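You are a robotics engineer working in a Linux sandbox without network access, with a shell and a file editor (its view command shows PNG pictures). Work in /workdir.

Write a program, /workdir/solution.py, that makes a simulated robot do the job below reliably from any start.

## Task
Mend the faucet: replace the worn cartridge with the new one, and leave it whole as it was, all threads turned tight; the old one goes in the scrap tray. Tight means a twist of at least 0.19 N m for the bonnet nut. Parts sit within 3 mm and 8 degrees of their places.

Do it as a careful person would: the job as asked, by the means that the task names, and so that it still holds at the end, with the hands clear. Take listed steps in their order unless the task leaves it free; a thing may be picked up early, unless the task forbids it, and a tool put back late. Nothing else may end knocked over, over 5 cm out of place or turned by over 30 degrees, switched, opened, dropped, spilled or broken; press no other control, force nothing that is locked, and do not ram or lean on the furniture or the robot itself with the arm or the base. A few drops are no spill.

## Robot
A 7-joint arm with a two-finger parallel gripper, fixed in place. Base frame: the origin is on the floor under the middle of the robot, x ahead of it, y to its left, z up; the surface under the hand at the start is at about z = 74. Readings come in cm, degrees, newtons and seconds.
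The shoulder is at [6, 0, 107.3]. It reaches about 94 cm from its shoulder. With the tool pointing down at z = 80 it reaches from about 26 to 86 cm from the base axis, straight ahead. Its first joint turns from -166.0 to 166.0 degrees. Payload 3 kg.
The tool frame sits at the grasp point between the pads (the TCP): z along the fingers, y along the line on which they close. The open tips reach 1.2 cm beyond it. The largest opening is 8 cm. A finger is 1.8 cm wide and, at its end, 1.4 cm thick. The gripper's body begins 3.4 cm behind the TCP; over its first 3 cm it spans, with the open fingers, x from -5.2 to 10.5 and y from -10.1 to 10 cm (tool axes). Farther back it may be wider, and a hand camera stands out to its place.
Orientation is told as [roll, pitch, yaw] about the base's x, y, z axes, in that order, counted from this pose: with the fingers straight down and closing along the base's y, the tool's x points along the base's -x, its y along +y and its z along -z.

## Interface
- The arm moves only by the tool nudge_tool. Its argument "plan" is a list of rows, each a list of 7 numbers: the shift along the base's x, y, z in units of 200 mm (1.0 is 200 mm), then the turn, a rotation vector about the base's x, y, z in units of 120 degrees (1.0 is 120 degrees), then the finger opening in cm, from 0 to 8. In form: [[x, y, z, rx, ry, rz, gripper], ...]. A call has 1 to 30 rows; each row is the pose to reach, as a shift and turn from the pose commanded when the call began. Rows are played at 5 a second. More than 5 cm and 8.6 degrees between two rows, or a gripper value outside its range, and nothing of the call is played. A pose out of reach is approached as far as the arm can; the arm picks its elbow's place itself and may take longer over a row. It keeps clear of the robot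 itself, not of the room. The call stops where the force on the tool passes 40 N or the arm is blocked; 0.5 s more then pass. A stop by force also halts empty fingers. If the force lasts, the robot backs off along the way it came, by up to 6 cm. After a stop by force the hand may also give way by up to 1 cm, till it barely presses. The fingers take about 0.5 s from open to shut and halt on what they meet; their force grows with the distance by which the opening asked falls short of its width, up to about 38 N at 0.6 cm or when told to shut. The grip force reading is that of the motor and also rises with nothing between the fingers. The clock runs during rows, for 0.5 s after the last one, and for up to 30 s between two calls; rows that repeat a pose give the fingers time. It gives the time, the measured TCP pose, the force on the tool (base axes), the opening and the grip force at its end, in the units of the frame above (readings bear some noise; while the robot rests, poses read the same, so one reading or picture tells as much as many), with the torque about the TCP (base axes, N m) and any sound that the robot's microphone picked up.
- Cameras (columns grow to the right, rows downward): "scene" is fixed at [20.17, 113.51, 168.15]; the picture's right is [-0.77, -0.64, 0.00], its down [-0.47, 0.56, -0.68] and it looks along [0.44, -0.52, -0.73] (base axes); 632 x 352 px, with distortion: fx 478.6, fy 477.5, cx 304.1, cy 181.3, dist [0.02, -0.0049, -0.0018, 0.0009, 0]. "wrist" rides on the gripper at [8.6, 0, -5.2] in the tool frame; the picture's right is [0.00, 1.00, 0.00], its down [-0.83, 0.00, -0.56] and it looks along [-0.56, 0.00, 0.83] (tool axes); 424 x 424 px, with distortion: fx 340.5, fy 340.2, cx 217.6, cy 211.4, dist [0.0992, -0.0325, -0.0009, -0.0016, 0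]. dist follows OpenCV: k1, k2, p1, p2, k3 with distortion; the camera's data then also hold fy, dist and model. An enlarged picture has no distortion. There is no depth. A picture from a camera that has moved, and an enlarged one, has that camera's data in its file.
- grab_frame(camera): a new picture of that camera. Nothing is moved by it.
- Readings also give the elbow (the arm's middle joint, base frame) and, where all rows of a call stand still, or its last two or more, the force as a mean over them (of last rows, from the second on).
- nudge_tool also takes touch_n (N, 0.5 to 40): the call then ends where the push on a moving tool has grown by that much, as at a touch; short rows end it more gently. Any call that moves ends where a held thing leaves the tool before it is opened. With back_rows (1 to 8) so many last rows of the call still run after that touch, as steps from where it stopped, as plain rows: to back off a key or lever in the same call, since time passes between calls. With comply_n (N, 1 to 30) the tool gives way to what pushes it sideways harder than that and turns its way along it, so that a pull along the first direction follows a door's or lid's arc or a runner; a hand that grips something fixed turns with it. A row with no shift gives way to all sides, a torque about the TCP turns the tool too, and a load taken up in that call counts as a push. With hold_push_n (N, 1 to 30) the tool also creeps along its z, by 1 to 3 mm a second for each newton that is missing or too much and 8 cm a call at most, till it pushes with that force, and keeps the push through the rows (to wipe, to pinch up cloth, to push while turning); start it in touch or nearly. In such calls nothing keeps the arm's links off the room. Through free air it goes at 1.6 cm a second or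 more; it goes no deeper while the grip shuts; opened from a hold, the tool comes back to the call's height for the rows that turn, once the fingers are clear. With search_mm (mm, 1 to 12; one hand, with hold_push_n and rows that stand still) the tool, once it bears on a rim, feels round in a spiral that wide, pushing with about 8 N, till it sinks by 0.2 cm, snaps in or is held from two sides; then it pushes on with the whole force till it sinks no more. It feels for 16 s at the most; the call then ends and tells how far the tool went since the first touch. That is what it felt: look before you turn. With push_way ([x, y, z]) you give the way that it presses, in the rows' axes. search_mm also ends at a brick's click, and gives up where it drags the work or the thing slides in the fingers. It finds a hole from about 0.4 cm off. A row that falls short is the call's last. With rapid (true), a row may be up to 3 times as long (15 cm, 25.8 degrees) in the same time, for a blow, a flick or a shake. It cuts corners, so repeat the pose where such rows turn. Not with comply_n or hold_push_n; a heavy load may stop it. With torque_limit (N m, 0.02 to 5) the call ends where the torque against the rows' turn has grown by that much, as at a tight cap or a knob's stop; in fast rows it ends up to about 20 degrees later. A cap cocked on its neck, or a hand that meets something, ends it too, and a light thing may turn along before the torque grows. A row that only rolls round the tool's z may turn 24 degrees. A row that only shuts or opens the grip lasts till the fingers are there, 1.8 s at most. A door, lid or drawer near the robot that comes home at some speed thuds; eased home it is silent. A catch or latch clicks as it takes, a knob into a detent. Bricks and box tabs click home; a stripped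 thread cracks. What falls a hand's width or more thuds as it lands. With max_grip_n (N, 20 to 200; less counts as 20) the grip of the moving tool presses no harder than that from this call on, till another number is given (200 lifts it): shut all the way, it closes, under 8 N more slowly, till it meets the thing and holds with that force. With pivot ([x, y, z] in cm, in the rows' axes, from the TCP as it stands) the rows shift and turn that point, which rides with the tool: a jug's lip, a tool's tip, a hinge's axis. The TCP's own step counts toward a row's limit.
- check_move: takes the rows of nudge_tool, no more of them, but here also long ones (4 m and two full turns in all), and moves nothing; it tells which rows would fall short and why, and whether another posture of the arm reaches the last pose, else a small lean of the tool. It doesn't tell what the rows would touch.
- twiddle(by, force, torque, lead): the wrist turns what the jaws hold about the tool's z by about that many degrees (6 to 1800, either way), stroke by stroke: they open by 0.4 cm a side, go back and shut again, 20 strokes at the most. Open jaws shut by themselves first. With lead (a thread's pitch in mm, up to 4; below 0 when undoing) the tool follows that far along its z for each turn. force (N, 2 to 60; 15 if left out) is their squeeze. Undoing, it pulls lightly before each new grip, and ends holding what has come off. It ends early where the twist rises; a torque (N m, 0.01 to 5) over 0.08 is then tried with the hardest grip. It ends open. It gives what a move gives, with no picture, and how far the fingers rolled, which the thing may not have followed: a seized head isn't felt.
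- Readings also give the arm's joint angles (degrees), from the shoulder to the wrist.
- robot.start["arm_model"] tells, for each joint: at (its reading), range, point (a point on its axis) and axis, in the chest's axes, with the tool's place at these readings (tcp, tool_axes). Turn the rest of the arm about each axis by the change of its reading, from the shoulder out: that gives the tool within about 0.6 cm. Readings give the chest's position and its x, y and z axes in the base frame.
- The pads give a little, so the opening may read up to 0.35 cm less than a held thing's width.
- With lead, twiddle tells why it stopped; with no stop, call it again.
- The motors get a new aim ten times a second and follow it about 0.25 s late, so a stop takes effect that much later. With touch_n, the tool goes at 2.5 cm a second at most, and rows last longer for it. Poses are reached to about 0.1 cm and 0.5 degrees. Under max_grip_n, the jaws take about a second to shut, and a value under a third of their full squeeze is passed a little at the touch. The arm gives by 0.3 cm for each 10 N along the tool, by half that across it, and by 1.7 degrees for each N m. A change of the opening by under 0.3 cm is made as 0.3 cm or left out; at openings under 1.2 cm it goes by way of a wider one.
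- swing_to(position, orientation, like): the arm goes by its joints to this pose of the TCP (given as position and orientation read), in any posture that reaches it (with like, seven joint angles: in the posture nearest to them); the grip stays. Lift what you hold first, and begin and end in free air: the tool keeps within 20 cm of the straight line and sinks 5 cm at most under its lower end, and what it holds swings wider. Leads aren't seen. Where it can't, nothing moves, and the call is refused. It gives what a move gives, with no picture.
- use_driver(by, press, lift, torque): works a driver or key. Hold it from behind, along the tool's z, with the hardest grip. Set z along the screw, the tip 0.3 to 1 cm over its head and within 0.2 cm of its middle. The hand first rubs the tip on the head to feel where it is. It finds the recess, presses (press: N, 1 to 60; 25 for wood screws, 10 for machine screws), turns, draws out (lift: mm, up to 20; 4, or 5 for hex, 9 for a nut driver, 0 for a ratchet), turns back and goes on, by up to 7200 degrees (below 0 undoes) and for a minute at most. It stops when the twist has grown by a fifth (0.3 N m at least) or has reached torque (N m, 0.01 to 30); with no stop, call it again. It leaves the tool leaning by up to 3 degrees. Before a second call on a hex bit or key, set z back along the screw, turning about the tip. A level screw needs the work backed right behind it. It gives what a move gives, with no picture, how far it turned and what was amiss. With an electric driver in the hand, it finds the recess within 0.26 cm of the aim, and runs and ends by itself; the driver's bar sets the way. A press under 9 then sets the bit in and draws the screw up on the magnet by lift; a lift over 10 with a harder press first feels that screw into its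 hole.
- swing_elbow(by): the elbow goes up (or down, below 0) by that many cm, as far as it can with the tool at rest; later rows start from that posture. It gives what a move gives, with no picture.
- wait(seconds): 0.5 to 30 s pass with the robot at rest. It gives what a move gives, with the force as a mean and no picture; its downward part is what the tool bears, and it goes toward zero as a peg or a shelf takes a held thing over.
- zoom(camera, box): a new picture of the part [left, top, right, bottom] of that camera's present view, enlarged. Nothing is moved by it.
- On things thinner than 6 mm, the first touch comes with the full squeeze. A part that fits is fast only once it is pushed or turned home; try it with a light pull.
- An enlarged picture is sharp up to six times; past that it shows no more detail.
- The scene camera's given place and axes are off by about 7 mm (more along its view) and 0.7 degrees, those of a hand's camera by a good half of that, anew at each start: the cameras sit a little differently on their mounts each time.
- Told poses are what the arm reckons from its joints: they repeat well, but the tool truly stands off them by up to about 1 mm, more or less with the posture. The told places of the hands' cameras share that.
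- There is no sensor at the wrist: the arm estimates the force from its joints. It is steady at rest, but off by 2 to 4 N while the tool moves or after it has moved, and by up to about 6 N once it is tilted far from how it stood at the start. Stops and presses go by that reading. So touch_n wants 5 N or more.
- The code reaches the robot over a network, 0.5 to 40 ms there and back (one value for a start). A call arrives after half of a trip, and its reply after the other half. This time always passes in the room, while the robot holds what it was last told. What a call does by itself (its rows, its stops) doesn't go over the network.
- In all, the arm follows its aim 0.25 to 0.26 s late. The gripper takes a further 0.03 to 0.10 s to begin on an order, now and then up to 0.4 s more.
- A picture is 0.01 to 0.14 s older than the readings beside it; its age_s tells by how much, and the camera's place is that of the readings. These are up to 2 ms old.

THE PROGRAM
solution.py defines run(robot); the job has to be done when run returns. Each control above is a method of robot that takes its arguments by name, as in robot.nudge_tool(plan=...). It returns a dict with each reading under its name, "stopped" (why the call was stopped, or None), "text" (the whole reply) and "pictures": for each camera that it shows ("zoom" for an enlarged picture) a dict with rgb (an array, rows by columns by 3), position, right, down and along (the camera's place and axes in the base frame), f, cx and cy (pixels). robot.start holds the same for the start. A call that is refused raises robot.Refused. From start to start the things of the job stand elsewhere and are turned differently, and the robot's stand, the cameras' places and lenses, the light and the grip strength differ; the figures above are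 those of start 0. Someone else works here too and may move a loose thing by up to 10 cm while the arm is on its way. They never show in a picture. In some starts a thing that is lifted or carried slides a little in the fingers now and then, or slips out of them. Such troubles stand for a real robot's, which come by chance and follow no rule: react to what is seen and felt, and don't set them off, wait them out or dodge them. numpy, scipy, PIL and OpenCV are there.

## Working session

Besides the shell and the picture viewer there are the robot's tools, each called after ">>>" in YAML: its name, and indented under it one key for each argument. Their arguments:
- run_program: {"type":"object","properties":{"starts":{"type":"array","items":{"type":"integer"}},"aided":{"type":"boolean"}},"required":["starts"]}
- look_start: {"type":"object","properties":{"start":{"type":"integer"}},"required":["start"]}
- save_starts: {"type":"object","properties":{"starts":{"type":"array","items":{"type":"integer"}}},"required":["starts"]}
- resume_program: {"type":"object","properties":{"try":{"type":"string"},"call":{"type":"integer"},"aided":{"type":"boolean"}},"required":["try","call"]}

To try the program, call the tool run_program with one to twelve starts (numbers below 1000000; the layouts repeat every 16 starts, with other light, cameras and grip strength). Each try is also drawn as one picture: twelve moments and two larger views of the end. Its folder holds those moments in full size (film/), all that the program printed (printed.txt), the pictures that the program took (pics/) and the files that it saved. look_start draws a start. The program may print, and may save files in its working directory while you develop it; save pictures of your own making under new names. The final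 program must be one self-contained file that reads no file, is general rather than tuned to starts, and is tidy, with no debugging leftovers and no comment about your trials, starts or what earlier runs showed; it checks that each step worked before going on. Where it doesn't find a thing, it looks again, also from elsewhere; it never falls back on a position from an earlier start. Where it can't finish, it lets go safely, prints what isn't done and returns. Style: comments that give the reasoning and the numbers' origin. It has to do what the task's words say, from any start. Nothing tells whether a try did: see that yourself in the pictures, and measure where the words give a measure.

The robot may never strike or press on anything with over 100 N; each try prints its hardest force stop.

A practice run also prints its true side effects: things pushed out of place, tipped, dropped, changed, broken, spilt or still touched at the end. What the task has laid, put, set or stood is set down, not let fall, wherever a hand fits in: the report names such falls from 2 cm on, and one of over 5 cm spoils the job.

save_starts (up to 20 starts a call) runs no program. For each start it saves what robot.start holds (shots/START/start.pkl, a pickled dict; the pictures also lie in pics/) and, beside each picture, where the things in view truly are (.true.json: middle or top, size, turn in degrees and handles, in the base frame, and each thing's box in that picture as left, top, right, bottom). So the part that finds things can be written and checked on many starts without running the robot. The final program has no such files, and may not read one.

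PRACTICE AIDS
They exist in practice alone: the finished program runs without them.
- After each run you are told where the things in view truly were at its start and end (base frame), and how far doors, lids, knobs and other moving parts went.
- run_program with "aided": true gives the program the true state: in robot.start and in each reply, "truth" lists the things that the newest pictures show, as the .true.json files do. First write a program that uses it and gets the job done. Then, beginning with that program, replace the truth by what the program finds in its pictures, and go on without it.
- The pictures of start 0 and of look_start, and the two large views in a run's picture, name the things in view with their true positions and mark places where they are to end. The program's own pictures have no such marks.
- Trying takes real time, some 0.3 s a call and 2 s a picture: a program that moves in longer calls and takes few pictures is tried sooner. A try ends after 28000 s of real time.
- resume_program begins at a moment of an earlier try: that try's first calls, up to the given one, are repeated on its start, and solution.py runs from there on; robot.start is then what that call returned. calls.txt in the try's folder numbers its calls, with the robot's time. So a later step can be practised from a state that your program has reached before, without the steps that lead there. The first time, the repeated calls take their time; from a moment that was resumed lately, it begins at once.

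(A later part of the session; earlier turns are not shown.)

>>> run_program:
  starts: [1,2,3,4,5,6,7,8,9,10,11,12]
  aided: true

```text
start 1: the program ran to its end; ended at 53 s after 44 calls; force stops 0; side effects: none; picture: runs/019_start1/film.png
truly, at the start (base frame, cm): new cartridge middle [29.7, 50.8, 78.1], turned 50.0 degrees; faucet handle middle [20.0, 66.4, 93.2], turned 0.0 degrees; trim dome middle [20.0, 70.0, 88.7], turned 0.0 degrees; scrap tray top [35.9, 64.0, 74.4], turned -2.0 degrees
truly, at the end (base frame, cm): new cartridge middle [29.7, 50.8, 78.1], turned 50.0 degrees; limit ring middle [20.0, 41.9, 74.4], turned 0.0 degrees; faucet handle middle [6.0, 42.4, 75.3], turned 0.0 degrees; bonnet nut middle [20.0, 70.0, 88.0], turned 0.0 degrees; trim dome middle [2.1, 60.1, 77.2], turned 0.0 degrees; worn cartridge middle [20.1, 70.0, 89.8], turned 0.0 degrees; scrap tray top [35.9, 64.0, 74.4], turned -2.0 degrees; scrap tray middle [35.9, 64.0, 75.5], turned -2.0 degrees
0] F [-0.5, -0.2, 1.5] T [-0.1, -0.14, -0.04] w 4.01 0.0 j [82.4, 38.0, -4.7, 85.4, 3.4, 56.8, -13.3]   []
33 grip t 41.3 p [20.05, 69.94, 92.32] o [0.0, 0.0, 90.0] F [-0.8, -0.5, 1.6] T [-0.05, -0.15, -0.1] w 2.21 42.8 j [82.4, 38.0, -4.7, 85.3, 3.5, 56.8, -13.3]   []
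     | mean force: [-0.85, -0.54, 1.42]
34 pic wrist
       {'name': 'pressure ring', 'centre': [20.0, 70.0, 89.5], 'size': [3.7, 3.7, 0.8], 'yaw': 0.0, 'tilt': 0, 'foot_top_z': [89.1, 89.9]}
       {'name': 'limit ring', 'centre': [20.1, 70.0, 91.5], 'size': [2.3, 2.3, 0.8], 'yaw': 0.0, 'tilt': 0, 'foot_top_z': [91.1, 91.9]}
       {'name': 'worn cartridge', 'centre': [20.1, 70.0, 89.8], 'size': [4.0, 3.5, 8.2], 'yaw': 0.0, 'tilt': 0, 'foot_top_z': [85.7, 93.9]}
35 go t 42.9 p [19.99, 69.91, 101.03] o [0.0, 0.1, 90.0] F [0.2, -0.4, 0.0] T [0.01, -0.09, -0.03] w 2.18 43.4 j [81.8, 32.7, -4.1, 80.8, 2.4, 66.6, -12.6]   []
36 pic wrist
       {'name': 'limit ring', 'centre': [20.0, 69.9, 100.2], 'size': [2.3, 2.3, 0.8], 'yaw': 0.0, 'tilt': 0, 'foot_top_z': [99.8, 100.6]}
37 go t 45.4 p [20.02, 41.91, 100.96] o [0.0, 0.0, 90.0] F [-0.4, -1.0, 0.3] T [0.1, -0.09, 0.0] w 2.18 43.4 j [80.1, -13.7, -8.5, 143.4, -2.6, 50.2, -16.5]   []
38 pic wrist
       {'name': 'limit ring', 'centre': [20.0, 41.9, 100.2], 'size': [2.3, 2.3, 0.8], 'yaw': 0.0, 'tilt': 0, 'foot_top_z': [99.8, 100.6]}
39 go t 47.5 p [20.01, 41.98, 77.12] o [-0.1, -0.1, 90.0] F [-0.7, -1.5, 0.4] T [0.03, -0.26, 0.05] w 2.18 43.3 j [77.9, 21.8, -4.7, 146.1, 8.2, 12.2, -24.5]   []
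40 pic wrist
       {'name': 'limit ring', 'centre': [20.0, 42.0, 76.3], 'size': [2.3, 2.3, 0.8], 'yaw': 0.0, 'tilt': 0, 'foot_top_z': [75.9, 76.7]}
41 go t 49.7 p [19.97, 41.91, 75.25] o [0.0, 0.1, 90.0] F [-1.3, -1.6, 0.3] T [0.11, -0.16, -0.08] w 2.18 43.5 j [76.8, 25.2, -3.5, 145.2, 8.6, 9.8, -24.9] STOP stopped in row 8: the force on the tool changed by as much as was asked; the commanded pose now lies on the row's line, as far along as the tool got []
42 grip t 51.0 p [19.97, 41.9, 75.25] o [0.0, 0.1, 90.0] F [-1.4, -1.5, 0.7] T [0.08, -0.14, -0.11] w 3.99 0.1 j [76.8, 25.2, -3.5, 145.2, 8.6, 9.8, -24.9]   []
     | mean force: [-1.32, -1.5, 0.66]
43 go t 53.3 p [19.98, 41.99, 101.05] o [0.0, 0.0, 90.0] F [-0.4, -1.0, 0.7] T [0.1, -0.08, -0.13] w 3.99 0.1 j [77.5, -13.5, -5.9, 143.2, -1.8, 50.3, -17.1]   []
44 pic wrist
       {'name': 'limit ring', 'centre': [20.0, 41.9, 74.4], 'size': [2.3, 2.3, 0.8], 'yaw': 0.0, 'tilt': 0, 'foot_top_z': [74.0, 74.8]}

start 2: the program ran to its end; ended at 54 s after 44 calls; force stops 0; side effects: none; picture: runs/019_start2/film.png
truly, at the start (base frame, cm): new cartridge middle [60.7, 14.9, 78.1], turned 143.0 degrees; faucet handle middle [61.4, 35.0, 93.2], turned -90.0 degrees; trim dome middle [65.0, 35.0, 88.7], turned -90.0 degrees; scrap tray top [66.0, 2.0, 74.4], turned -90.0 degrees
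truly, at the end (base frame, cm): new cartridge middle [60.7, 14.9, 78.1], turned 143.0 degrees; limit ring middle [37.0, 35.0, 74.4], turned -90.0 degrees; faucet handle middle [37.4, 49.1, 75.3], turned -90.0 degrees; bonnet nut middle [65.0, 35.0, 88.0], turned -90.0 degrees; trim dome middle [55.0, 52.9, 77.2], turned -90.0 degrees; worn cartridge middle [65.0, 35.0, 89.8], turned -89.0 degrees; scrap tray top [66.0, 2.0, 74.4], turned -90.0 degrees
31] o [-0.2, 0.1, 0.0] F [0.1, -1.3, 0.4] T [0.2, -0.07, 0.01] w 2.25 43.1 j [19.7, 33.7, 13.1, 93.5, -9.1, 54.1, 36.0]   []
     | mean force: [0.06, -1.22, 0.3]
34 pic wrist
       {'name': 'pressure ring', 'centre': [65.0, 35.0, 89.5], 'size': [3.7, 3.7, 0.8], 'yaw': -90.0, 'tilt': 0, 'foot_top_z': [89.1, 89.9]}
       {'name': 'limit ring', 'centre': [65.0, 35.1, 91.5], 'size': [2.3, 2.3, 0.8], 'yaw': -90.0, 'tilt': 0, 'foot_top_z': [91.1, 91.9]}
       {'name': 'worn cartridge', 'centre': [65.0, 35.1, 89.8], 'size': [4.0, 3.5, 8.2], 'yaw': -89.0, 'tilt': 0, 'foot_top_z': [85.7, 93.9]}
35 go t 43.1 p [64.88, 35.02, 100.98] o [-0.2, 0.2, 0.1] F [1.0, -0.4, 0.3] T [0.14, 0.15, -0.08] w 2.18 43.2 j [19.4, 27.9, 13.9, 89.4, -7.3, 63.9, 34.9]   []
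36 pic wrist
       {'name': 'limit ring', 'centre': [64.9, 35.1, 100.2], 'size': [2.3, 2.3, 0.8], 'yaw': -90.0, 'tilt': 0, 'foot_top_z': [99.8, 100.6]}
       {'name': 'worn cartridge', 'centre': [65.0, 35.0, 89.8], 'size': [4.0, 3.5, 8.2], 'yaw': -89.0, 'tilt': 0, 'foot_top_z': [85.7, 93.9]}
37 go t 45.6 p [36.99, 34.98, 100.97] o [-0.1, 0.1, 0.0] F [1.9, -0.7, 1.4] T [0.21, 0.34, 0.05] w 2.18 43.5 j [25.9, -9.9, 22.3, 138.7, 4.8, 50.8, 44.8]   []
38 pic wrist
       {'name': 'limit ring', 'centre': [37.0, 35.0, 100.2], 'size': [2.3, 2.3, 0.8], 'yaw': -90.0, 'tilt': 0, 'foot_top_z': [99.8, 100.6]}
39 go t 47.8 p [36.93, 35.01, 77.01] o [-0.2, 0.1, 0.0] F [1.2, -1.2, 0.7] T [0.25, 0.23, 0.04] w 2.18 43.6 j [32.0, 24.8, 13.0, 140.9, -20.1, 16.0, 63.3]   []
40 pic wrist
       {'name': 'limit ring', 'centre': [36.9, 35.0, 76.2], 'size': [2.3, 2.3, 0.8], 'yaw': -90.0, 'tilt': 0, 'foot_top_z': [75.8, 76.6]}
41 go t 50.0 p [36.97, 35.01, 75.34] o [-0.2, 0.1, 0.0] F [0.8, -0.9, 1.5] T [0.16, 0.15, -0.01] w 2.18 42.6 j [32.0, 27.9, 12.3, 139.7, -23.8, 14.4, 66.0] STOP stopped in row 8: the force on the tool changed by as much as was asked; the commanded pose now lies on the row's line, as far along as the tool got []
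42 grip t 51.3 p [36.97, 35.01, 75.34] o [-0.2, 0.1, 0.0] F [0.2, -1.0, 1.0] T [0.19, 0.12, -0.01] w 3.99 0.0 j [32.0, 27.9, 12.3, 139.7, -23.8, 14.4, 66.0]   []
     | mean force: [0.34, -0.95, 1.09]
43 go t 53.6 p [36.97, 35.0, 100.99] o [-0.1, 0.1, 0.0] F [1.3, -0.7, -0.1] T [0.08, 0.09, -0.06] w 3.99 0.0 j [22.3, -10.2, 25.8, 138.6, 5.7, 50.9, 44.2]   []
44 pic wrist
       {'name': 'limit ring', 'centre': [37.0, 35.0, 74.4], 'size': [2.3, 2.3, 0.8], 'yaw': -90.0, 'tilt': 0, 'foot_top_z': [74.0, 74.8]}

start 3: the program ran to its end; ended at 53 s after 44 calls; force stops 0; side effects: none; picture: runs/019_start3/film.png
truly, at the start (base frame, cm): new cartridge middle [62.4, 30.1, 78.1], turned -74.0 degrees; faucet handle middle [54.0, 46.9, 93.2], turned -45.0 degrees; trim dome middle [56.6, 49.5, 88.7], turned -45.0 degrees; scrap tray top [80.6, 26.9, 74.4], turned -45.0 degrees
truly, at the end (base frame, cm): new cartridge middle [62.4, 30.1, 78.1], turned -74.0 degrees; limit ring middle [36.8, 29.7, 74.4], turned -45.0 degrees; faucet handle middle [27.2, 39.9, 75.3], turned -45.0 degrees; bonnet nut middle [56.6, 49.5, 88.0], turned -45.0 degrees; trim dome middle [36.8, 55.2, 77.2], turned -45.0 degrees; worn cartridge middle [56.5, 49.5, 89.8], turned -45.0 degrees; scrap tray top [80.6, 26.9, 74.4], turned -45.0 degrees
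0.9] T [-0.03, -0.4, 0.01] w 4.03 0.1 j [29.0, 38.4, 19.4, 87.0, -14.2, 56.9, 7.4]   []
33 grip t 41.2 p [56.57, 49.51, 92.32] o [0.1, -0.1, 44.8] F [-1.3, 0.4, 0.8] T [-0.14, -0.4, -0.11] w 2.21 31.6 j [29.0, 38.4, 19.4, 87.1, -14.2, 56.8, 7.4]   []
     | mean force: [-1.41, 0.3, 0.82]
34 pic wrist
       {'name': 'pressure ring', 'centre': [56.6, 49.5, 89.5], 'size': [3.7, 3.7, 0.8], 'yaw': -45.0, 'tilt': 0, 'foot_top_z': [89.1, 89.9]}
       {'name': 'limit ring', 'centre': [56.6, 49.5, 91.6], 'size': [2.3, 2.3, 0.8], 'yaw': -45.0, 'tilt': 0, 'foot_top_z': [91.2, 92.0]}
       {'name': 'worn cartridge', 'centre': [56.5, 49.5, 89.8], 'size': [4.0, 3.5, 8.2], 'yaw': -45.0, 'tilt': 0, 'foot_top_z': [85.7, 93.9]}
35 go t 42.8 p [56.58, 49.44, 100.97] o [0.1, -0.1, 44.8] F [0.7, -0.7, -2.0] T [-0.21, -0.02, 0.08] w 2.21 31.8 j [28.5, 33.0, 20.6, 82.7, -12.0, 66.3, 6.1]   []
36 pic wrist
       {'name': 'limit ring', 'centre': [56.6, 49.5, 100.2], 'size': [2.3, 2.3, 0.8], 'yaw': -45.0, 'tilt': 0, 'foot_top_z': [99.8, 100.6]}
37 go t 45.3 p [36.75, 29.66, 100.9] o [0.1, -0.1, 44.8] F [0.5, -0.4, 0.0] T [-0.13, -0.1, 0.01] w 2.21 32.0 j [22.3, -17.3, 21.5, 146.0, 8.2, 50.4, -7.1]   []
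38 pic wrist
       {'name': 'limit ring', 'centre': [36.7, 29.7, 100.1], 'size': [2.3, 2.3, 0.8], 'yaw': -45.0, 'tilt': 0, 'foot_top_z': [99.7, 100.5]}
39 go t 47.5 p [36.77, 29.65, 77.03] o [0.1, -0.1, 44.8] F [-0.8, -0.3, -0.2] T [-0.12, -0.24, -0.07] w 2.21 32.0 j [27.3, 21.4, 12.1, 148.2, -22.0, 11.5, 15.4]   []
40 pic wrist
       {'name': 'limit ring', 'centre': [36.8, 29.7, 76.3], 'size': [2.3, 2.3, 0.8], 'yaw': -45.0, 'tilt': 0, 'foot_top_z': [75.9, 76.7]}
41 go t 49.6 p [36.79, 29.65, 75.26] o [0.0, -0.1, 44.8] F [-0.9, 0.2, 0.8] T [-0.33, -0.3, 0.0] w 2.21 32.3 j [29.9, 24.7, 9.1, 147.0, -24.0, 9.3, 17.0] STOP stopped in row 8: the force on the tool changed by as much as was asked; the commanded pose now lies on the row's line, as far along as the tool got []
42 grip t 51.0 p [36.79, 29.65, 75.26] o [0.0, -0.1, 44.8] F [-0.8, -0.2, 0.8] T [-0.32, -0.27, 0.01] w 4.01 0.0 j [29.9, 24.7, 9.1, 147.0, -24.0, 9.3, 17.0]   []
     | mean force: [-0.87, -0.22, 0.88]
43 go t 53.3 p [36.72, 29.72, 100.96] o [0.0, -0.1, 44.8] F [-1.5, -0.2, -0.4] T [-0.22, -0.38, -0.04] w 4.01 0.1 j [20.0, -17.6, 23.9, 145.9, 9.2, 50.6, -7.7]   []
44 pic wrist
       {'name': 'limit ring', 'centre': [36.8, 29.7, 74.4], 'size': [2.3, 2.3, 0.8], 'yaw': -45.0, 'tilt': 0, 'foot_top_z': [74.0, 74.8]}

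start 4: the program ran to its end; ended at 52 s after 44 calls; force stops 0; side effects: none; picture: runs/019_start4/film.png
truly, at the start (base frame, cm): new cartridge middle [75.0, 35.0, 78.1], turned 143.0 degrees; faucet handle middle [61.4, 45.0, 93.2], turned -90.0 degrees; trim dome middle [65.0, 45.0, 88.7], turned -90.0 degrees; scrap tray top [66.0, 12.0, 74.4], turned -90.0 degrees
truly, at the end (base frame, cm): new cartridge middle [75.0, 35.0, 78.1], turned 143.0 degrees; limit ring middle [37.1, 44.8, 74.4], turned -107.0 degrees; faucet handle middle [37.5, 58.9, 75.3], turned -90.0 degrees; bonnet nut middle [65.0, 45.0, 88.0], turned -90.0 degrees; trim dome middle [55.4, 62.1, 77.2], turned -90.0 degrees; worn cartridge middle [65.0, 45.0, 89.8], turned -90.0 degrees; scrap tray top [66.0, 12.0, 74.4], turned -90.0 degrees
1, 77.2], 'size': [5.5, 5.5, 6.4], 'yaw': -90.0, 'tilt': 0, 'foot_top_z': [74.0, 80.3]}
31 go t 38.9 p [64.95, 44.85, 99.25] o [0.3, -0.2, 0.1] F [1.4, -0.1, 0.0] T [-0.12, 0.27, 0.11] w 4.03 0.0 j [39.0, 39.4, -2.5, 72.4, 1.9, 67.9, 36.3]   []
32 go t 40.0 p [64.96, 44.82, 91.56] o [0.2, -0.4, 0.0] F [-4.3, -4.9, 18.5] T [-0.13, 0.34, 0.22] w 4.03 0.7 j [38.9, 43.9, -2.3, 76.4, 1.7, 59.3, 36.4]   []
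33 grip t 41.3 p [65.04, 44.97, 91.56] o [0.1, -0.3, 0.0] F [0.0, -0.9, 17.2] T [-0.03, 0.34, 0.17] w 2.3 30.3 j [38.9, 44.3, -2.3, 75.6, 1.7, 59.9, 36.5]   []
     | mean force: [-0.84, -1.69, 17.21]
34 pic wrist
       {'name': 'limit ring', 'centre': [65.0, 45.0, 91.5], 'size': [2.3, 2.3, 0.8], 'yaw': -96.0, 'tilt': 0, 'foot_top_z': [91.1, 91.9]}
35 go t 42.8 p [64.97, 44.78, 99.22] o [-0.1, 0.1, 0.0] F [1.4, -0.8, -0.3] T [0.07, 0.19, 0.15] w 2.19 30.3 j [38.7, 39.7, -2.1, 71.8, 1.4, 68.6, 36.6]   []
36 pic wrist
       {'name': 'pressure ring', 'centre': [65.0, 45.0, 89.5], 'size': [3.7, 3.7, 0.8], 'yaw': -83.0, 'tilt': 0, 'foot_top_z': [89.1, 89.9]}
       {'name': 'limit ring', 'centre': [65.2, 44.8, 98.3], 'size': [2.3, 2.3, 0.8], 'yaw': -109.0, 'tilt': 1, 'foot_top_z': [97.9, 98.8]}
37 go t 45.4 p [36.88, 44.79, 99.24] o [-0.1, 0.0, 0.0] F [2.1, -0.4, 1.4] T [0.17, 0.32, 0.12] w 2.19 29.9 j [50.6, 4.7, 4.9, 125.1, -0.6, 50.3, 55.9]   []
38 pic wrist
       {'name': 'limit ring', 'centre': [37.1, 44.8, 98.4], 'size': [2.3, 2.3, 0.8], 'yaw': -109.0, 'tilt': 1, 'foot_top_z': [97.9, 98.8]}
39 go t 47.5 p [36.95, 44.84, 75.36] o [0.0, 0.0, 0.0] F [3.3, 0.2, 1.5] T [-0.07, 0.43, 0.18] w 2.19 29.4 j [53.6, 33.6, 1.5, 125.6, -2.4, 20.8, 57.1]   []
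40 pic wrist
       {'name': 'limit ring', 'centre': [37.1, 44.8, 74.4], 'size': [2.3, 2.3, 0.8], 'yaw': -107.0, 'tilt': 0, 'foot_top_z': [74.0, 74.8]}
41 go t 48.4 p [36.95, 44.83, 75.34] o [-0.1, 0.0, 0.0] F [2.9, 0.7, 3.0] T [-0.12, 0.44, 0.12] w 2.17 29.5 j [53.6, 33.7, 1.5, 125.6, -2.4, 20.8, 57.2] STOP stopped in row 2: the force on the tool changed by as much as was asked; the commanded pose now lies on the row's line, as far along as the tool got []
42 grip t 49.7 p [36.95, 44.83, 75.34] o [-0.1, 0.0, 0.0] F [3.0, 0.5, 2.1] T [-0.1, 0.43, 0.13] w 3.97 0.1 j [53.6, 33.7, 1.5, 125.6, -2.4, 20.8, 57.2]   []
     | mean force: [3.09, 0.56, 2.12]
43 go t 52.0 p [36.98, 44.94, 100.94] o [-0.1, 0.0, 0.0] F [1.1, -0.2, 1.0] T [0.0, 0.16, 0.04] w 3.97 0.1 j [51.7, 3.7, 3.8, 123.5, -0.4, 52.9, 55.7]   []
44 pic wrist

start 5: the program ran to its end; ended at 52 s after 44 calls; force stops 0; side effects: none; picture: runs/019_start5/film.png
truly, at the start (base frame, cm): new cartridge middle [18.8, 62.4, 78.1], turned -89.0 degrees; faucet handle middle [0.0, 66.4, 93.2], turned 0.0 degrees; trim dome middle [0.0, 70.0, 88.7], turned 0.0 degrees; scrap tray top [33.0, 71.0, 74.4], turned 0.0 degrees
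truly, at the end (base frame, cm): new cartridge middle [18.8, 62.4, 78.1], turned -89.0 degrees; limit ring middle [0.0, 41.9, 74.4], turned 0.0 degrees; faucet handle middle [-14.0, 42.5, 75.3], turned 0.0 degrees; bonnet nut middle [0.0, 70.0, 88.0], turned 0.0 degrees; trim dome middle [-18.1, 60.0, 77.2], turned 0.0 degrees; worn cartridge middle [0.0, 70.0, 89.8], turned 0.0 degrees; scrap tray top [33.0, 71.0, 74.4], turned 0.0 degrees
.13, -0.12, -0.11] w 4.01 0.0 j [67.3, 35.6, 36.3, 83.8, -22.0, 67.8, 16.8]   []
32 go t 39.0 p [-0.01, 69.95, 92.36] o [-0.2, -0.3, 90.0] F [-0.8, 0.5, 0.7] T [-0.07, -0.23, -0.07] w 4.01 0.0 j [68.3, 40.8, 33.6, 88.4, -25.4, 58.2, 18.9]   []
33 grip t 40.3 p [-0.02, 69.96, 92.38] o [-0.1, -0.3, 90.1] F [-0.8, 0.9, 0.2] T [-0.12, -0.27, -0.1] w 2.2 41.1 j [68.3, 40.8, 33.6, 88.5, -25.4, 58.2, 18.9]   []
     | mean force: [-0.82, 0.86, 0.3]
34 pic wrist
       {'name': 'pressure ring', 'centre': [0.0, 70.0, 89.5], 'size': [3.7, 3.7, 0.8], 'yaw': 0.0, 'tilt': 0, 'foot_top_z': [89.1, 89.9]}
       {'name': 'limit ring', 'centre': [-0.1, 69.9, 91.5], 'size': [2.3, 2.3, 0.8], 'yaw': 0.0, 'tilt': 0, 'foot_top_z': [91.1, 91.9]}
35 go t 41.9 p [0.01, 69.88, 101.05] o [-0.2, -0.3, 90.0] F [0.8, -0.1, -1.4] T [0.07, -0.12, -0.14] w 2.2 40.8 j [67.4, 35.1, 36.0, 84.4, -21.7, 67.3, 16.7]   []
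36 pic wrist
       {'name': 'limit ring', 'centre': [0.0, 69.9, 100.2], 'size': [2.3, 2.3, 0.8], 'yaw': 0.0, 'tilt': 0, 'foot_top_z': [99.8, 100.6]}
37 go t 44.4 p [0.05, 41.94, 100.98] o [-0.1, -0.4, 90.1] F [0.0, -0.3, 0.5] T [-0.11, -0.05, -0.07] w 2.2 40.9 j [58.0, -21.9, 39.7, 146.4, 17.5, 51.7, -5.3]   []
38 pic wrist
       {'name': 'limit ring', 'centre': [0.0, 41.9, 100.1], 'size': [2.3, 2.3, 0.8], 'yaw': 0.0, 'tilt': 0, 'foot_top_z': [99.7, 100.5]}
39 go t 46.6 p [0.0, 41.9, 77.12] o [-0.1, -0.4, 90.1] F [0.2, -0.7, -1.4] T [-0.01, -0.1, -0.06] w 2.2 41.1 j [65.5, 23.4, 24.5, 147.2, -41.7, 14.4, 38.9]   []
40 pic wrist
       {'name': 'limit ring', 'centre': [0.0, 41.9, 76.3], 'size': [2.3, 2.3, 0.8], 'yaw': 0.0, 'tilt': 0, 'foot_top_z': [75.9, 76.7]}
41 go t 48.8 p [0.04, 41.97, 75.24] o [-0.1, -0.3, 90.1] F [-0.9, 1.0, -1.2] T [-0.19, -0.29, -0.08] w 2.2 41.5 j [69.1, 26.7, 20.2, 145.5, -45.6, 12.6, 42.0] STOP stopped in row 8: the force on the tool changed by as much as was asked; the commanded pose now lies on the row's line, as far along as the tool got []
42 grip t 50.1 p [0.04, 41.96, 75.24] o [-0.1, -0.3, 90.1] F [-0.7, 1.0, -1.1] T [-0.17, -0.26, -0.14] w 4.0 0.0 j [69.1, 26.7, 20.2, 145.5, -45.6, 12.7, 42.1]   []
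     | mean force: [-0.46, 0.79, -0.92]
43 go t 52.4 p [-0.01, 41.99, 101.0] o [-0.1, -0.3, 90.1] F [0.3, 0.6, -2.2] T [-0.2, -0.28, -0.04] w 4.0 0.0 j [53.3, -23.3, 44.4, 146.0, 20.3, 52.5, -7.5]   []
44 pic wrist
       {'name': 'limit ring', 'centre': [0.0, 41.9, 74.4], 'size': [2.3, 2.3, 0.8], 'yaw': 0.0, 'tilt': 0, 'foot_top_z': [74.0, 74.8]}

start 6: the program ran to its end; ended at 53 s after 44 calls; force stops 0; side effects: none; picture: runs/019_start6/film.png
truly, at the start (base frame, cm): new cartridge middle [12.8, 78.9, 78.1], turned 106.0 degrees; faucet handle middle [0.0, 66.4, 93.2], turned 0.0 degrees; trim dome middle [0.0, 70.0, 88.7], turned 0.0 degrees; scrap tray top [33.0, 71.0, 74.4], turned 0.0 degrees
truly, at the end (base frame, cm): new cartridge middle [12.8, 78.9, 78.1], turned 106.0 degrees; limit ring middle [0.1, 41.9, 74.4], turned 26.0 degrees; faucet handle middle [-14.0, 42.4, 75.3], turned 0.0 degrees; bonnet nut middle [0.0, 70.0, 88.0], turned 0.0 degrees; trim dome middle [-18.1, 60.1, 77.2], turned 0.0 degrees; worn cartridge middle [0.0, 70.0, 89.8], turned 0.0 degrees
': [5.5, 5.5, 6.4], 'yaw': 0.0, 'tilt': 0, 'foot_top_z': [74.0, 80.3]}
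31 go t 38.7 p [0.03, 69.96, 101.02] o [0.1, 0.1, 90.1] F [-1.2, -0.4, 1.9] T [0.16, -0.18, -0.04] w 4.03 0.0 j [72.4, 33.7, 29.1, 84.0, -17.0, 66.9, 14.0]   []
32 go t 39.8 p [0.07, 69.89, 92.34] o [-0.1, -0.1, 90.1] F [-3.1, -0.7, 2.5] T [0.12, -0.34, -0.09] w 4.03 0.0 j [73.2, 39.0, 27.1, 88.6, -20.0, 57.3, 15.9]   []
33 grip t 41.1 p [0.06, 69.9, 92.29] o [-0.1, -0.1, 89.6] F [-2.5, -0.3, 3.7] T [0.12, -0.34, -0.06] w 2.21 32.0 j [73.3, 39.0, 27.0, 88.6, -20.0, 57.2, 16.4]   []
     | mean force: [-2.54, -0.32, 3.51]
34 pic wrist
       {'name': 'pressure ring', 'centre': [0.0, 70.0, 89.5], 'size': [3.7, 3.7, 0.8], 'yaw': 0.0, 'tilt': 0, 'foot_top_z': [89.1, 89.9]}
35 go t 42.6 p [0.05, 69.89, 101.0] o [0.0, 0.0, 89.5] F [-0.3, 0.1, -0.6] T [0.13, -0.15, -0.05] w 2.21 32.1 j [72.4, 33.4, 29.1, 84.3, -17.0, 66.6, 14.6]   []
36 pic wrist
       {'name': 'limit ring', 'centre': [0.1, 69.9, 100.2], 'size': [2.3, 2.3, 0.8], 'yaw': 0.0, 'tilt': 0, 'foot_top_z': [99.8, 100.6]}
37 go t 45.1 p [0.05, 41.92, 100.95] o [0.3, 0.0, 89.6] F [-1.3, -0.4, 1.5] T [-0.01, -0.16, -0.09] w 2.21 31.2 j [64.8, -19.9, 32.9, 146.3, 14.0, 51.4, -2.3]   []
38 pic wrist
       {'name': 'limit ring', 'centre': [0.0, 41.9, 100.2], 'size': [2.3, 2.3, 0.8], 'yaw': 0.0, 'tilt': 0, 'foot_top_z': [99.8, 100.6]}
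39 go t 47.3 p [0.07, 41.94, 77.09] o [0.3, -0.1, 89.6] F [-0.5, -0.5, 0.3] T [0.06, -0.12, 0.02] w 2.19 32.1 j [73.2, 22.0, 18.3, 148.1, -31.3, 12.5, 31.4]   []
40 pic wrist
       {'name': 'limit ring', 'centre': [0.1, 42.0, 76.3], 'size': [2.3, 2.3, 0.8], 'yaw': 26.0, 'tilt': 0, 'foot_top_z': [75.9, 76.7]}
41 go t 49.5 p [0.03, 41.88, 75.25] o [0.2, 0.0, 89.6] F [0.0, 0.2, 1.5] T [-0.06, 0.02, 0.0] w 2.19 31.9 j [76.7, 25.3, 14.3, 146.8, -34.4, 10.4, 34.0] STOP stopped in row 9: the force on the tool changed by as much as was asked; the commanded pose now lies on the row's line, as far along as the tool got []
42 grip t 50.6 p [0.03, 41.87, 75.24] o [0.2, 0.0, 89.6] F [0.3, 0.3, 1.6] T [-0.12, 0.03, 0.02] w 4.0 0.0 j [76.7, 25.3, 14.3, 146.8, -34.4, 10.4, 34.0]   []
     | mean force: [0.25, 0.26, 1.74]
43 go t 53.1 p [0.02, 41.99, 100.96] o [0.2, 0.0, 89.6] F [0.5, -1.9, 0.9] T [0.27, 0.04, -0.16] w 4.0 0.0 j [62.2, -20.3, 35.5, 146.1, 15.3, 51.6, -3.2]   []
44 pic wrist
       {'name': 'limit ring', 'centre': [0.1, 41.9, 74.4], 'size': [2.3, 2.3, 0.8], 'yaw': 26.0, 'tilt': 0, 'foot_top_z': [74.0, 74.8]}

start 7: the program ran to its end; ended at 54 s after 44 calls; force stops 1, the hardest at 40 N; side effects: none; picture: runs/019_start7/film.png
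truly, at the start (base frame, cm): new cartridge middle [54.3, 23.0, 78.1], turned -60.0 degrees; faucet handle middle [61.4, 40.0, 93.2], turned -90.0 degrees; trim dome middle [65.0, 40.0, 88.7], turned -90.0 degrees; scrap tray top [66.0, 7.0, 74.4], turned -90.0 degrees
truly, at the end (base frame, cm): new cartridge middle [54.3, 23.0, 78.1], turned -60.0 degrees; limit ring middle [37.0, 39.9, 74.4], turned -90.0 degrees; faucet handle middle [37.4, 54.0, 75.3], turned -90.0 degrees; bonnet nut middle [65.0, 40.0, 88.0], turned -90.0 degrees; trim dome middle [55.0, 57.9, 77.2], turned -90.0 degrees; worn cartridge middle [65.0, 39.9, 89.8], turned -90.0 degrees; scrap tray top [66.0, 7.0, 74.4], turned -90.0 degrees
39.97, 92.35] o [0.1, 0.0, 0.1] F [0.0, -0.1, 1.7] T [0.08, -0.19, 0.0] w 2.2 30.8 j [24.0, 38.3, 12.8, 85.8, -9.4, 56.9, 39.2]   []
     | mean force: [-0.04, -0.38, 0.88]
34 pic wrist
       {'name': 'pressure ring', 'centre': [65.0, 39.9, 89.5], 'size': [3.7, 3.7, 0.8], 'yaw': -90.0, 'tilt': 0, 'foot_top_z': [89.1, 89.9]}
       {'name': 'limit ring', 'centre': [65.0, 39.9, 91.6], 'size': [2.3, 2.3, 0.8], 'yaw': -90.0, 'tilt': 1, 'foot_top_z': [91.1, 92.0]}
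       {'name': 'worn cartridge', 'centre': [65.0, 39.9, 89.8], 'size': [4.0, 3.5, 8.2], 'yaw': -90.0, 'tilt': 0, 'foot_top_z': [85.7, 93.9]}
35 go t 43.7 p [64.93, 39.96, 100.98] o [0.0, 0.0, 0.1] F [-0.8, -0.7, 1.2] T [0.12, -0.05, 0.0] w 2.2 30.7 j [23.9, 33.1, 13.5, 81.2, -7.9, 66.6, 38.3]   []
36 pic wrist
       {'name': 'pressure ring', 'centre': [65.0, 40.0, 89.5], 'size': [3.7, 3.7, 0.8], 'yaw': -90.0, 'tilt': 0, 'foot_top_z': [89.1, 89.9]}
       {'name': 'limit ring', 'centre': [65.0, 39.9, 100.2], 'size': [2.3, 2.3, 0.8], 'yaw': -90.0, 'tilt': 1, 'foot_top_z': [99.8, 100.6]}
37 go t 46.2 p [36.98, 39.98, 101.0] o [0.0, -0.1, 0.1] F [0.5, -0.8, -1.0] T [0.23, 0.0, 0.08] w 2.2 30.4 j [30.0, -3.1, 22.1, 131.6, 1.4, 51.2, 51.1]   []
38 pic wrist
       {'name': 'limit ring', 'centre': [37.0, 40.0, 100.2], 'size': [2.3, 2.3, 0.8], 'yaw': -90.0, 'tilt': 1, 'foot_top_z': [99.8, 100.6]}
39 go t 48.4 p [36.94, 39.96, 77.1] o [0.1, -0.1, 0.1] F [-0.5, -1.7, 2.1] T [0.25, -0.17, 0.03] w 2.2 31.0 j [35.0, 28.3, 14.3, 133.8, -20.4, 19.6, 66.9]   []
40 pic wrist
       {'name': 'limit ring', 'centre': [37.0, 40.0, 76.3], 'size': [2.3, 2.3, 0.8], 'yaw': -90.0, 'tilt': 1, 'foot_top_z': [75.9, 76.7]}
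41 go t 50.4 p [36.91, 39.95, 75.26] o [0.0, 0.0, 0.1] F [-0.5, -1.0, 1.5] T [0.09, -0.08, 0.0] w 2.2 31.1 j [36.5, 31.2, 12.6, 132.8, -21.7, 17.8, 67.9] STOP stopped in row 8: the force on the tool passed its limit at 40 N (the readings are from after the stop); the commanded pose is now the measured one []
42 grip t 51.7 p [36.91, 39.96, 75.26] o [0.0, 0.0, 0.1] F [-0.5, -1.0, 1.4] T [0.1, -0.09, 0.0] w 4.01 0.1 j [36.5, 31.2, 12.6, 132.8, -21.7, 17.8, 67.9]   []
     | mean force: [-0.48, -0.97, 1.51]
43 go t 54.0 p [36.98, 39.96, 101.01] o [0.0, -0.1, 0.1] F [0.0, -0.9, 1.0] T [0.12, -0.11, 0.06] w 4.01 0.0 j [27.5, -3.3, 24.6, 131.7, 1.7, 51.2, 50.9]   []
44 pic wrist
       {'name': 'limit ring', 'centre': [37.0, 39.9, 74.4], 'size': [2.3, 2.3, 0.8], 'yaw': -90.0, 'tilt': 0, 'foot_top_z': [74.0, 74.8]}

start 8: the program ran to its end; ended at 52 s after 44 calls; force stops 0; side effects: none; picture: runs/019_start8/film.png
truly, at the start (base frame, cm): new cartridge middle [61.1, 48.6, 78.1], turned -154.0 degrees; faucet handle middle [46.9, 54.0, 93.2], turned -45.0 degrees; trim dome middle [49.5, 56.6, 88.7], turned -45.0 degrees; scrap tray top [73.5, 33.9, 74.4], turned -45.0 degrees
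truly, at the end (base frame, cm): new cartridge middle [61.1, 48.6, 78.1], turned -154.0 degrees; limit ring middle [29.7, 36.8, 74.4], turned -45.0 degrees; faucet handle middle [20.2, 47.0, 75.3], turned -44.0 degrees; bonnet nut middle [49.5, 56.6, 88.0], turned -45.0 degrees; trim dome middle [29.6, 62.3, 77.2], turned -45.0 degrees; worn cartridge middle [49.5, 56.6, 89.8], turned -45.0 degrees; scrap tray top [73.5, 33.9, 74.4], turned -45.0 degrees
ze': [5.5, 5.5, 6.4], 'yaw': -45.0, 'tilt': 0, 'foot_top_z': [74.0, 80.3]}
31 go t 37.7 p [49.53, 56.57, 100.97] o [0.2, -0.1, 45.0] F [-0.4, -0.6, 1.4] T [0.26, -0.02, -0.13] w 4.01 0.1 j [55.1, 32.8, -3.6, 80.8, 2.3, 66.3, 6.2]   []
32 go t 38.9 p [49.56, 56.56, 92.3] o [0.0, 0.0, 45.0] F [0.9, -1.0, 0.1] T [0.19, 0.09, 0.0] w 4.01 0.0 j [54.7, 38.0, -2.9, 85.2, 2.1, 56.8, 6.2]   []
33 grip t 40.2 p [49.56, 56.56, 92.31] o [0.0, 0.0, 45.0] F [0.9, -0.9, -0.1] T [0.16, 0.13, -0.05] w 2.21 39.4 j [54.7, 38.0, -2.9, 85.3, 2.1, 56.8, 6.2]   []
     | mean force: [0.93, -0.75, -0.1]
34 pic wrist
       {'name': 'pressure ring', 'centre': [49.5, 56.5, 89.5], 'size': [3.7, 3.7, 0.8], 'yaw': -45.0, 'tilt': 0, 'foot_top_z': [89.1, 89.9]}
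35 go t 41.7 p [49.48, 56.57, 100.98] o [0.0, 0.0, 45.0] F [0.0, -0.4, -0.5] T [0.02, 0.08, -0.03] w 2.21 39.2 j [54.3, 32.8, -2.5, 80.6, 1.5, 66.6, 6.6]   []
36 pic wrist
       {'name': 'limit ring', 'centre': [49.4, 56.5, 100.2], 'size': [2.3, 2.3, 0.8], 'yaw': -45.0, 'tilt': 0, 'foot_top_z': [99.8, 100.6]}
37 go t 44.3 p [29.73, 36.76, 100.98] o [0.1, 0.0, 45.0] F [0.3, 1.6, -0.4] T [-0.17, 0.13, -0.06] w 2.21 39.3 j [58.7, -14.4, -1.6, 144.3, -0.5, 50.1, 12.5]   []
38 pic wrist
       {'name': 'limit ring', 'centre': [29.6, 36.7, 100.2], 'size': [2.3, 2.3, 0.8], 'yaw': -45.0, 'tilt': 0, 'foot_top_z': [99.8, 100.6]}
39 go t 46.4 p [29.73, 36.73, 77.06] o [0.0, 0.0, 45.0] F [0.7, -1.3, 0.8] T [0.3, 0.03, -0.01] w 2.21 39.3 j [56.9, 21.3, 0.2, 147.2, -0.2, 11.5, 12.3]   []
40 pic wrist
       {'name': 'limit ring', 'centre': [29.7, 36.7, 76.3], 'size': [2.3, 2.3, 0.8], 'yaw': -45.0, 'tilt': 0, 'foot_top_z': [75.9, 76.7]}
41 go t 48.7 p [29.76, 36.82, 75.23] o [0.0, 0.0, 45.0] F [0.4, -0.2, 1.9] T [-0.1, 0.21, -0.11] w 2.21 38.3 j [57.0, 24.8, 0.1, 146.0, -0.4, 9.1, 12.4] STOP stopped in row 9: the force on the tool changed by as much as was asked; the commanded pose now lies on the row's line, as far along as the tool got []
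42 grip t 50.0 p [29.76, 36.81, 75.24] o [0.0, 0.0, 45.0] F [0.9, 0.0, -0.7] T [-0.09, 0.14, -0.16] w 4.01 0.0 j [56.9, 24.8, 0.2, 146.0, -0.4, 9.2, 12.4]   []
     | mean force: [0.93, -0.15, -0.67]
43 go t 52.4 p [29.67, 36.71, 101.07] o [0.0, -0.1, 45.0] F [1.3, -0.6, -2.5] T [0.01, 0.24, -0.03] w 4.01 0.1 j [55.0, -14.5, 2.2, 144.3, 0.7, 50.2, 11.6]   []
44 pic wrist
       {'name': 'limit ring', 'centre': [29.7, 36.8, 74.4], 'size': [2.3, 2.3, 0.8], 'yaw': -45.0, 'tilt': 0, 'foot_top_z': [74.0, 74.8]}

start 9: the program ran to its end; ended at 51 s after 44 calls; force stops 0; side effects: none; picture: runs/019_start9/film.png
truly, at the start (base frame, cm): new cartridge middle [68.5, 32.4, 78.1], turned 165.0 degrees; faucet handle middle [61.4, 45.0, 93.2], turned -90.0 degrees; trim dome middle [65.0, 45.0, 88.7], turned -90.0 degrees; scrap tray top [66.0, 12.0, 74.4], turned -90.0 degrees
truly, at the end (base frame, cm): new cartridge middle [68.5, 32.4, 78.1], turned 165.0 degrees; limit ring middle [37.0, 44.8, 74.4], turned -103.0 degrees; faucet handle middle [37.4, 59.0, 75.3], turned -90.0 degrees; bonnet nut middle [65.0, 45.0, 88.0], turned -90.0 degrees; trim dome middle [55.3, 62.1, 77.2], turned -90.0 degrees; worn cartridge middle [65.0, 45.0, 89.8], turned -91.0 degrees; scrap tray top [66.0, 12.0, 74.4], turned -90.0 degrees
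1.59] o [0.1, -0.5, -0.1] F [-2.4, -0.1, 14.7] T [-0.27, -0.09, -0.09] w 2.27 39.5 j [39.1, 44.1, -2.4, 76.0, 1.6, 59.5, 36.6]   []
     | mean force: [-2.58, -0.44, 14.69]
34 pic wrist
       {'name': 'limit ring', 'centre': [65.0, 44.9, 91.5], 'size': [2.3, 2.3, 0.8], 'yaw': -98.0, 'tilt': 0, 'foot_top_z': [91.1, 91.9]}
       {'name': 'worn cartridge', 'centre': [65.0, 44.9, 89.8], 'size': [4.0, 3.5, 8.2], 'yaw': -90.0, 'tilt': 0, 'foot_top_z': [85.7, 93.9]}
35 go t 41.8 p [64.95, 44.77, 99.38] o [0.1, -0.1, 0.0] F [-1.3, 0.3, -0.1] T [0.16, -0.22, -0.01] w 2.16 38.6 j [38.7, 39.4, -2.2, 72.2, 1.5, 68.3, 36.5]   []
36 pic wrist
       {'name': 'pressure ring', 'centre': [65.0, 44.9, 89.5], 'size': [3.7, 3.7, 0.8], 'yaw': -90.0, 'tilt': 0, 'foot_top_z': [89.1, 89.9]}
       {'name': 'limit ring', 'centre': [65.0, 44.8, 98.6], 'size': [2.3, 2.3, 0.8], 'yaw': -104.0, 'tilt': 1, 'foot_top_z': [98.2, 99.0]}
       {'name': 'worn cartridge', 'centre': [65.0, 45.0, 89.8], 'size': [4.0, 3.5, 8.2], 'yaw': -91.0, 'tilt': 0, 'foot_top_z': [85.7, 93.9]}
37 go t 44.3 p [36.89, 44.73, 99.45] o [0.1, -0.2, 0.1] F [0.2, 0.9, 0.3] T [0.08, -0.06, -0.13] w 2.16 38.9 j [50.6, 4.4, 4.9, 125.2, -0.6, 50.3, 55.8]   []
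38 pic wrist
       {'name': 'limit ring', 'centre': [36.9, 44.7, 98.6], 'size': [2.3, 2.3, 0.8], 'yaw': -104.0, 'tilt': 1, 'foot_top_z': [98.2, 99.1]}
39 go t 46.4 p [36.94, 44.81, 75.52] o [0.2, -0.2, 0.0] F [0.1, 1.0, -0.3] T [-0.07, -0.07, 0.02] w 2.16 38.2 j [53.7, 33.4, 1.4, 125.9, -2.3, 20.6, 57.0]   []
40 pic wrist
       {'name': 'limit ring', 'centre': [37.0, 44.8, 74.7], 'size': [2.3, 2.3, 0.8], 'yaw': -104.0, 'tilt': 1, 'foot_top_z': [74.3, 75.2]}
41 go t 47.5 p [36.93, 44.78, 75.23] o [0.1, -0.1, 0.0] F [0.8, 0.2, 0.8] T [0.07, -0.03, 0.06] w 2.16 39.1 j [53.7, 33.7, 1.4, 125.8, -2.3, 20.4, 57.0] STOP stopped in row 3: the force on the tool changed by as much as was asked; the commanded pose now lies on the row's line, as far along as the tool got []
42 grip t 48.8 p [36.93, 44.78, 75.23] o [0.1, -0.1, 0.0] F [0.3, 0.0, 0.9] T [0.11, -0.03, 0.16] w 3.97 0.1 j [53.7, 33.7, 1.4, 125.8, -2.3, 20.4, 57.0]   []
     | mean force: [0.48, 0.12, 0.98]
43 go t 51.1 p [37.03, 44.98, 100.96] o [0.0, -0.1, 0.0] F [1.1, 0.6, -0.5] T [0.0, -0.08, -0.09] w 3.97 0.2 j [51.9, 3.7, 3.6, 123.6, -0.4, 52.7, 55.7]   []
44 pic wrist
       {'name': 'limit ring', 'centre': [37.0, 44.8, 74.4], 'size': [2.3, 2.3, 0.8], 'yaw': -103.0, 'tilt': 0, 'foot_top_z': [74.0, 74.8]}

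start 10: the program ran to its end; ended at 52 s after 44 calls; force stops 3, the hardest at 62 N; side effects: none; picture: runs/019_start10/film.png
truly, at the start (base frame, cm): new cartridge middle [82.6, 31.4, 78.1], turned -119.0 degrees; faucet handle middle [66.4, 45.0, 93.2], turned -90.0 degrees; trim dome middle [70.0, 45.0, 88.7], turned -90.0 degrees; scrap tray top [71.0, 12.0, 74.4], turned -90.0 degrees
truly, at the end (base frame, cm): new cartridge middle [82.6, 31.4, 78.1], turned -119.0 degrees; limit ring middle [70.0, 45.0, 91.5], turned -90.0 degrees; faucet handle middle [42.5, 59.0, 75.3], turned -90.0 degrees; bonnet nut middle [70.0, 45.0, 88.0], turned -66.0 degrees; trim dome middle [58.7, 59.5, 77.2], turned 174.0 degrees; worn cartridge middle [70.0, 45.0, 89.8], turned -90.0 degrees; scrap tray top [71.0, 12.0, 74.4], turned -90.0 degrees
6, -0.01] w 7.52 0.1 j [44.4, 71.7, 2.7, 27.2, -2.7, 80.6, 45.9]   []
     | out of reach, approached as far as the arm can: row 4 (row 4: the arm is stretched; short by 0.9 cm and 0.0 degrees)
30 pic wrist
       {'name': 'trim dome', 'centre': [58.7, 59.5, 77.2], 'size': [5.5, 5.5, 6.4], 'yaw': 174.0, 'tilt': 180, 'foot_top_z': [74.0, 80.3]}
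31 go t 37.0 p [66.93, 48.82, 90.93] o [1.4, 1.4, 0.4] F [-6.2, -0.8, -0.4] T [-0.19, -0.09, -0.21] w 3.61 0.9 j [37.4, 55.4, 1.5, 56.7, 0.8, 68.2, 37.6] STOP stopped in row 6: the force on the tool passed its limit at 61 N (the readings are from after the stop); the commanded pose is now the measured one []
32 go t 38.0 p [66.86, 47.9, 90.94] o [1.9, 3.6, 0.1] F [-5.6, -0.7, 1.2] T [-0.15, -0.22, -0.08] w 4.01 0.8 j [36.1, 54.9, 2.3, 57.3, 1.9, 69.5, 36.7] STOP stopped in row 2: the force on the tool passed its limit at 62 N (the readings are from after the stop); the commanded pose is now the measured one []
33 grip t 39.4 p [67.05, 47.91, 90.94] o [1.9, 3.5, 0.2] F [-0.3, 0.4, -0.8] T [-0.14, -0.26, 0.04] w 0.0 29.3 j [36.0, 55.5, 2.3, 56.3, 1.9, 69.9, 36.5]   []
     | mean force: [-1.97, 0.06, -0.21]
34 pic wrist
       {'name': 'bonnet nut', 'centre': [70.0, 45.0, 88.0], 'size': [4.8, 4.8, 4.7], 'yaw': -66.0, 'tilt': 0, 'foot_top_z': [85.6, 90.3]}
35 go t 41.1 p [70.16, 44.96, 100.92] o [1.9, 3.6, 0.2] F [0.9, 0.6, -1.6] T [-0.04, 0.1, 0.09] w 0.0 28.7 j [33.4, 59.0, 2.0, 35.3, 1.8, 87.6, 34.2]   []
36 pic wrist
37 go t 44.0 p [42.12, 44.99, 101.0] o [1.9, 3.5, 0.2] F [0.7, 0.5, -1.1] T [-0.24, 0.04, 0.21] w 0.0 29.2 j [42.6, 9.0, 8.0, 116.3, 3.2, 55.5, 48.4]   []
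38 pic wrist
39 go t 46.2 p [42.21, 45.02, 77.11] o [2.0, 3.3, 0.3] F [-0.6, 0.4, 0.6] T [-0.11, -0.28, 0.03] w 0.0 28.7 j [43.8, 34.8, 6.6, 119.0, 0.0, 27.0, 49.0]   []
40 pic wrist
41 go t 48.3 p [42.14, 45.0, 75.33] o [1.9, 3.3, 0.2] F [-0.8, -0.7, 1.4] T [-0.06, -0.11, 0.24] w 0.0 29.2 j [44.1, 37.3, 6.3, 118.3, -0.2, 25.4, 49.1] STOP stopped in row 8: the force on the tool changed by as much as was asked; the commanded pose now lies on the row's line, as far along as the tool got []
42 grip t 49.6 p [42.15, 45.04, 75.38] o [1.8, 3.3, 0.2] F [-0.6, 2.2, 1.8] T [-0.14, -0.11, 0.21] w 3.99 0.1 j [44.2, 37.2, 6.3, 118.2, -0.2, 25.5, 49.2]   []
     | mean force: [-0.65, 1.47, 1.44]
43 go t 52.0 p [41.98, 44.99, 100.97] o [1.9, 3.3, 0.2] F [-0.4, 0.8, -1.6] T [-0.08, -0.12, 0.03] w 3.99 0.1 j [41.7, 8.9, 9.0, 116.6, 2.9, 55.3, 48.8]   []
44 pic wrist

start 11: the program ran to its end; ended at 53 s after 44 calls; force stops 1, the hardest at 50 N; side effects: none; picture: runs/019_start11/film.png
truly, at the start (base frame, cm): new cartridge middle [58.2, 40.5, 78.1], turned 43.0 degrees; faucet handle middle [61.4, 45.0, 93.2], turned -90.0 degrees; trim dome middle [65.0, 45.0, 88.7], turned -90.0 degrees; scrap tray top [66.0, 12.0, 74.4], turned -90.0 degrees; scrap tray middle [66.0, 12.0, 75.5], turned -90.0 degrees
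truly, at the end (base frame, cm): new cartridge middle [58.2, 40.5, 78.1], turned 43.0 degrees; limit ring middle [37.0, 45.0, 74.4], turned -110.0 degrees; faucet handle middle [37.4, 59.0, 75.3], turned -90.0 degrees; bonnet nut middle [65.0, 45.0, 88.0], turned -90.0 degrees; trim dome middle [55.4, 62.1, 77.2], turned -90.0 degrees; worn cartridge middle [65.0, 45.0, 89.8], turned -88.0 degrees; scrap tray top [66.0, 12.0, 74.4], turned -90.0 degrees
n the tool passed its limit at 50 N (the readings are from after the stop); the commanded pose is now the measured one []
33 grip t 41.2 p [64.94, 44.88, 91.59] o [0.1, 0.1, 0.0] F [1.2, 2.4, 0.7] T [0.02, 0.09, 0.02] w 2.28 39.4 j [36.1, 44.0, 1.6, 75.9, -1.0, 60.1, 37.8]   []
     | mean force: [1.14, 2.05, 0.93]
34 pic wrist
       {'name': 'limit ring', 'centre': [65.0, 44.9, 91.5], 'size': [2.3, 2.3, 0.8], 'yaw': -92.0, 'tilt': 0, 'foot_top_z': [91.1, 91.9]}
       {'name': 'worn cartridge', 'centre': [65.0, 44.9, 89.8], 'size': [4.0, 3.5, 8.2], 'yaw': -90.0, 'tilt': 1, 'foot_top_z': [85.7, 93.9]}
35 go t 42.8 p [64.99, 45.01, 100.98] o [0.0, 0.2, 0.0] F [0.2, 0.9, -1.6] T [-0.14, 0.0, -0.1] w 2.16 39.2 j [36.1, 39.5, 1.7, 69.6, -1.1, 71.1, 37.9]   []
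36 pic wrist
       {'name': 'limit ring', 'centre': [65.0, 45.0, 100.2], 'size': [2.3, 2.3, 0.8], 'yaw': -110.0, 'tilt': 2, 'foot_top_z': [99.7, 100.6]}
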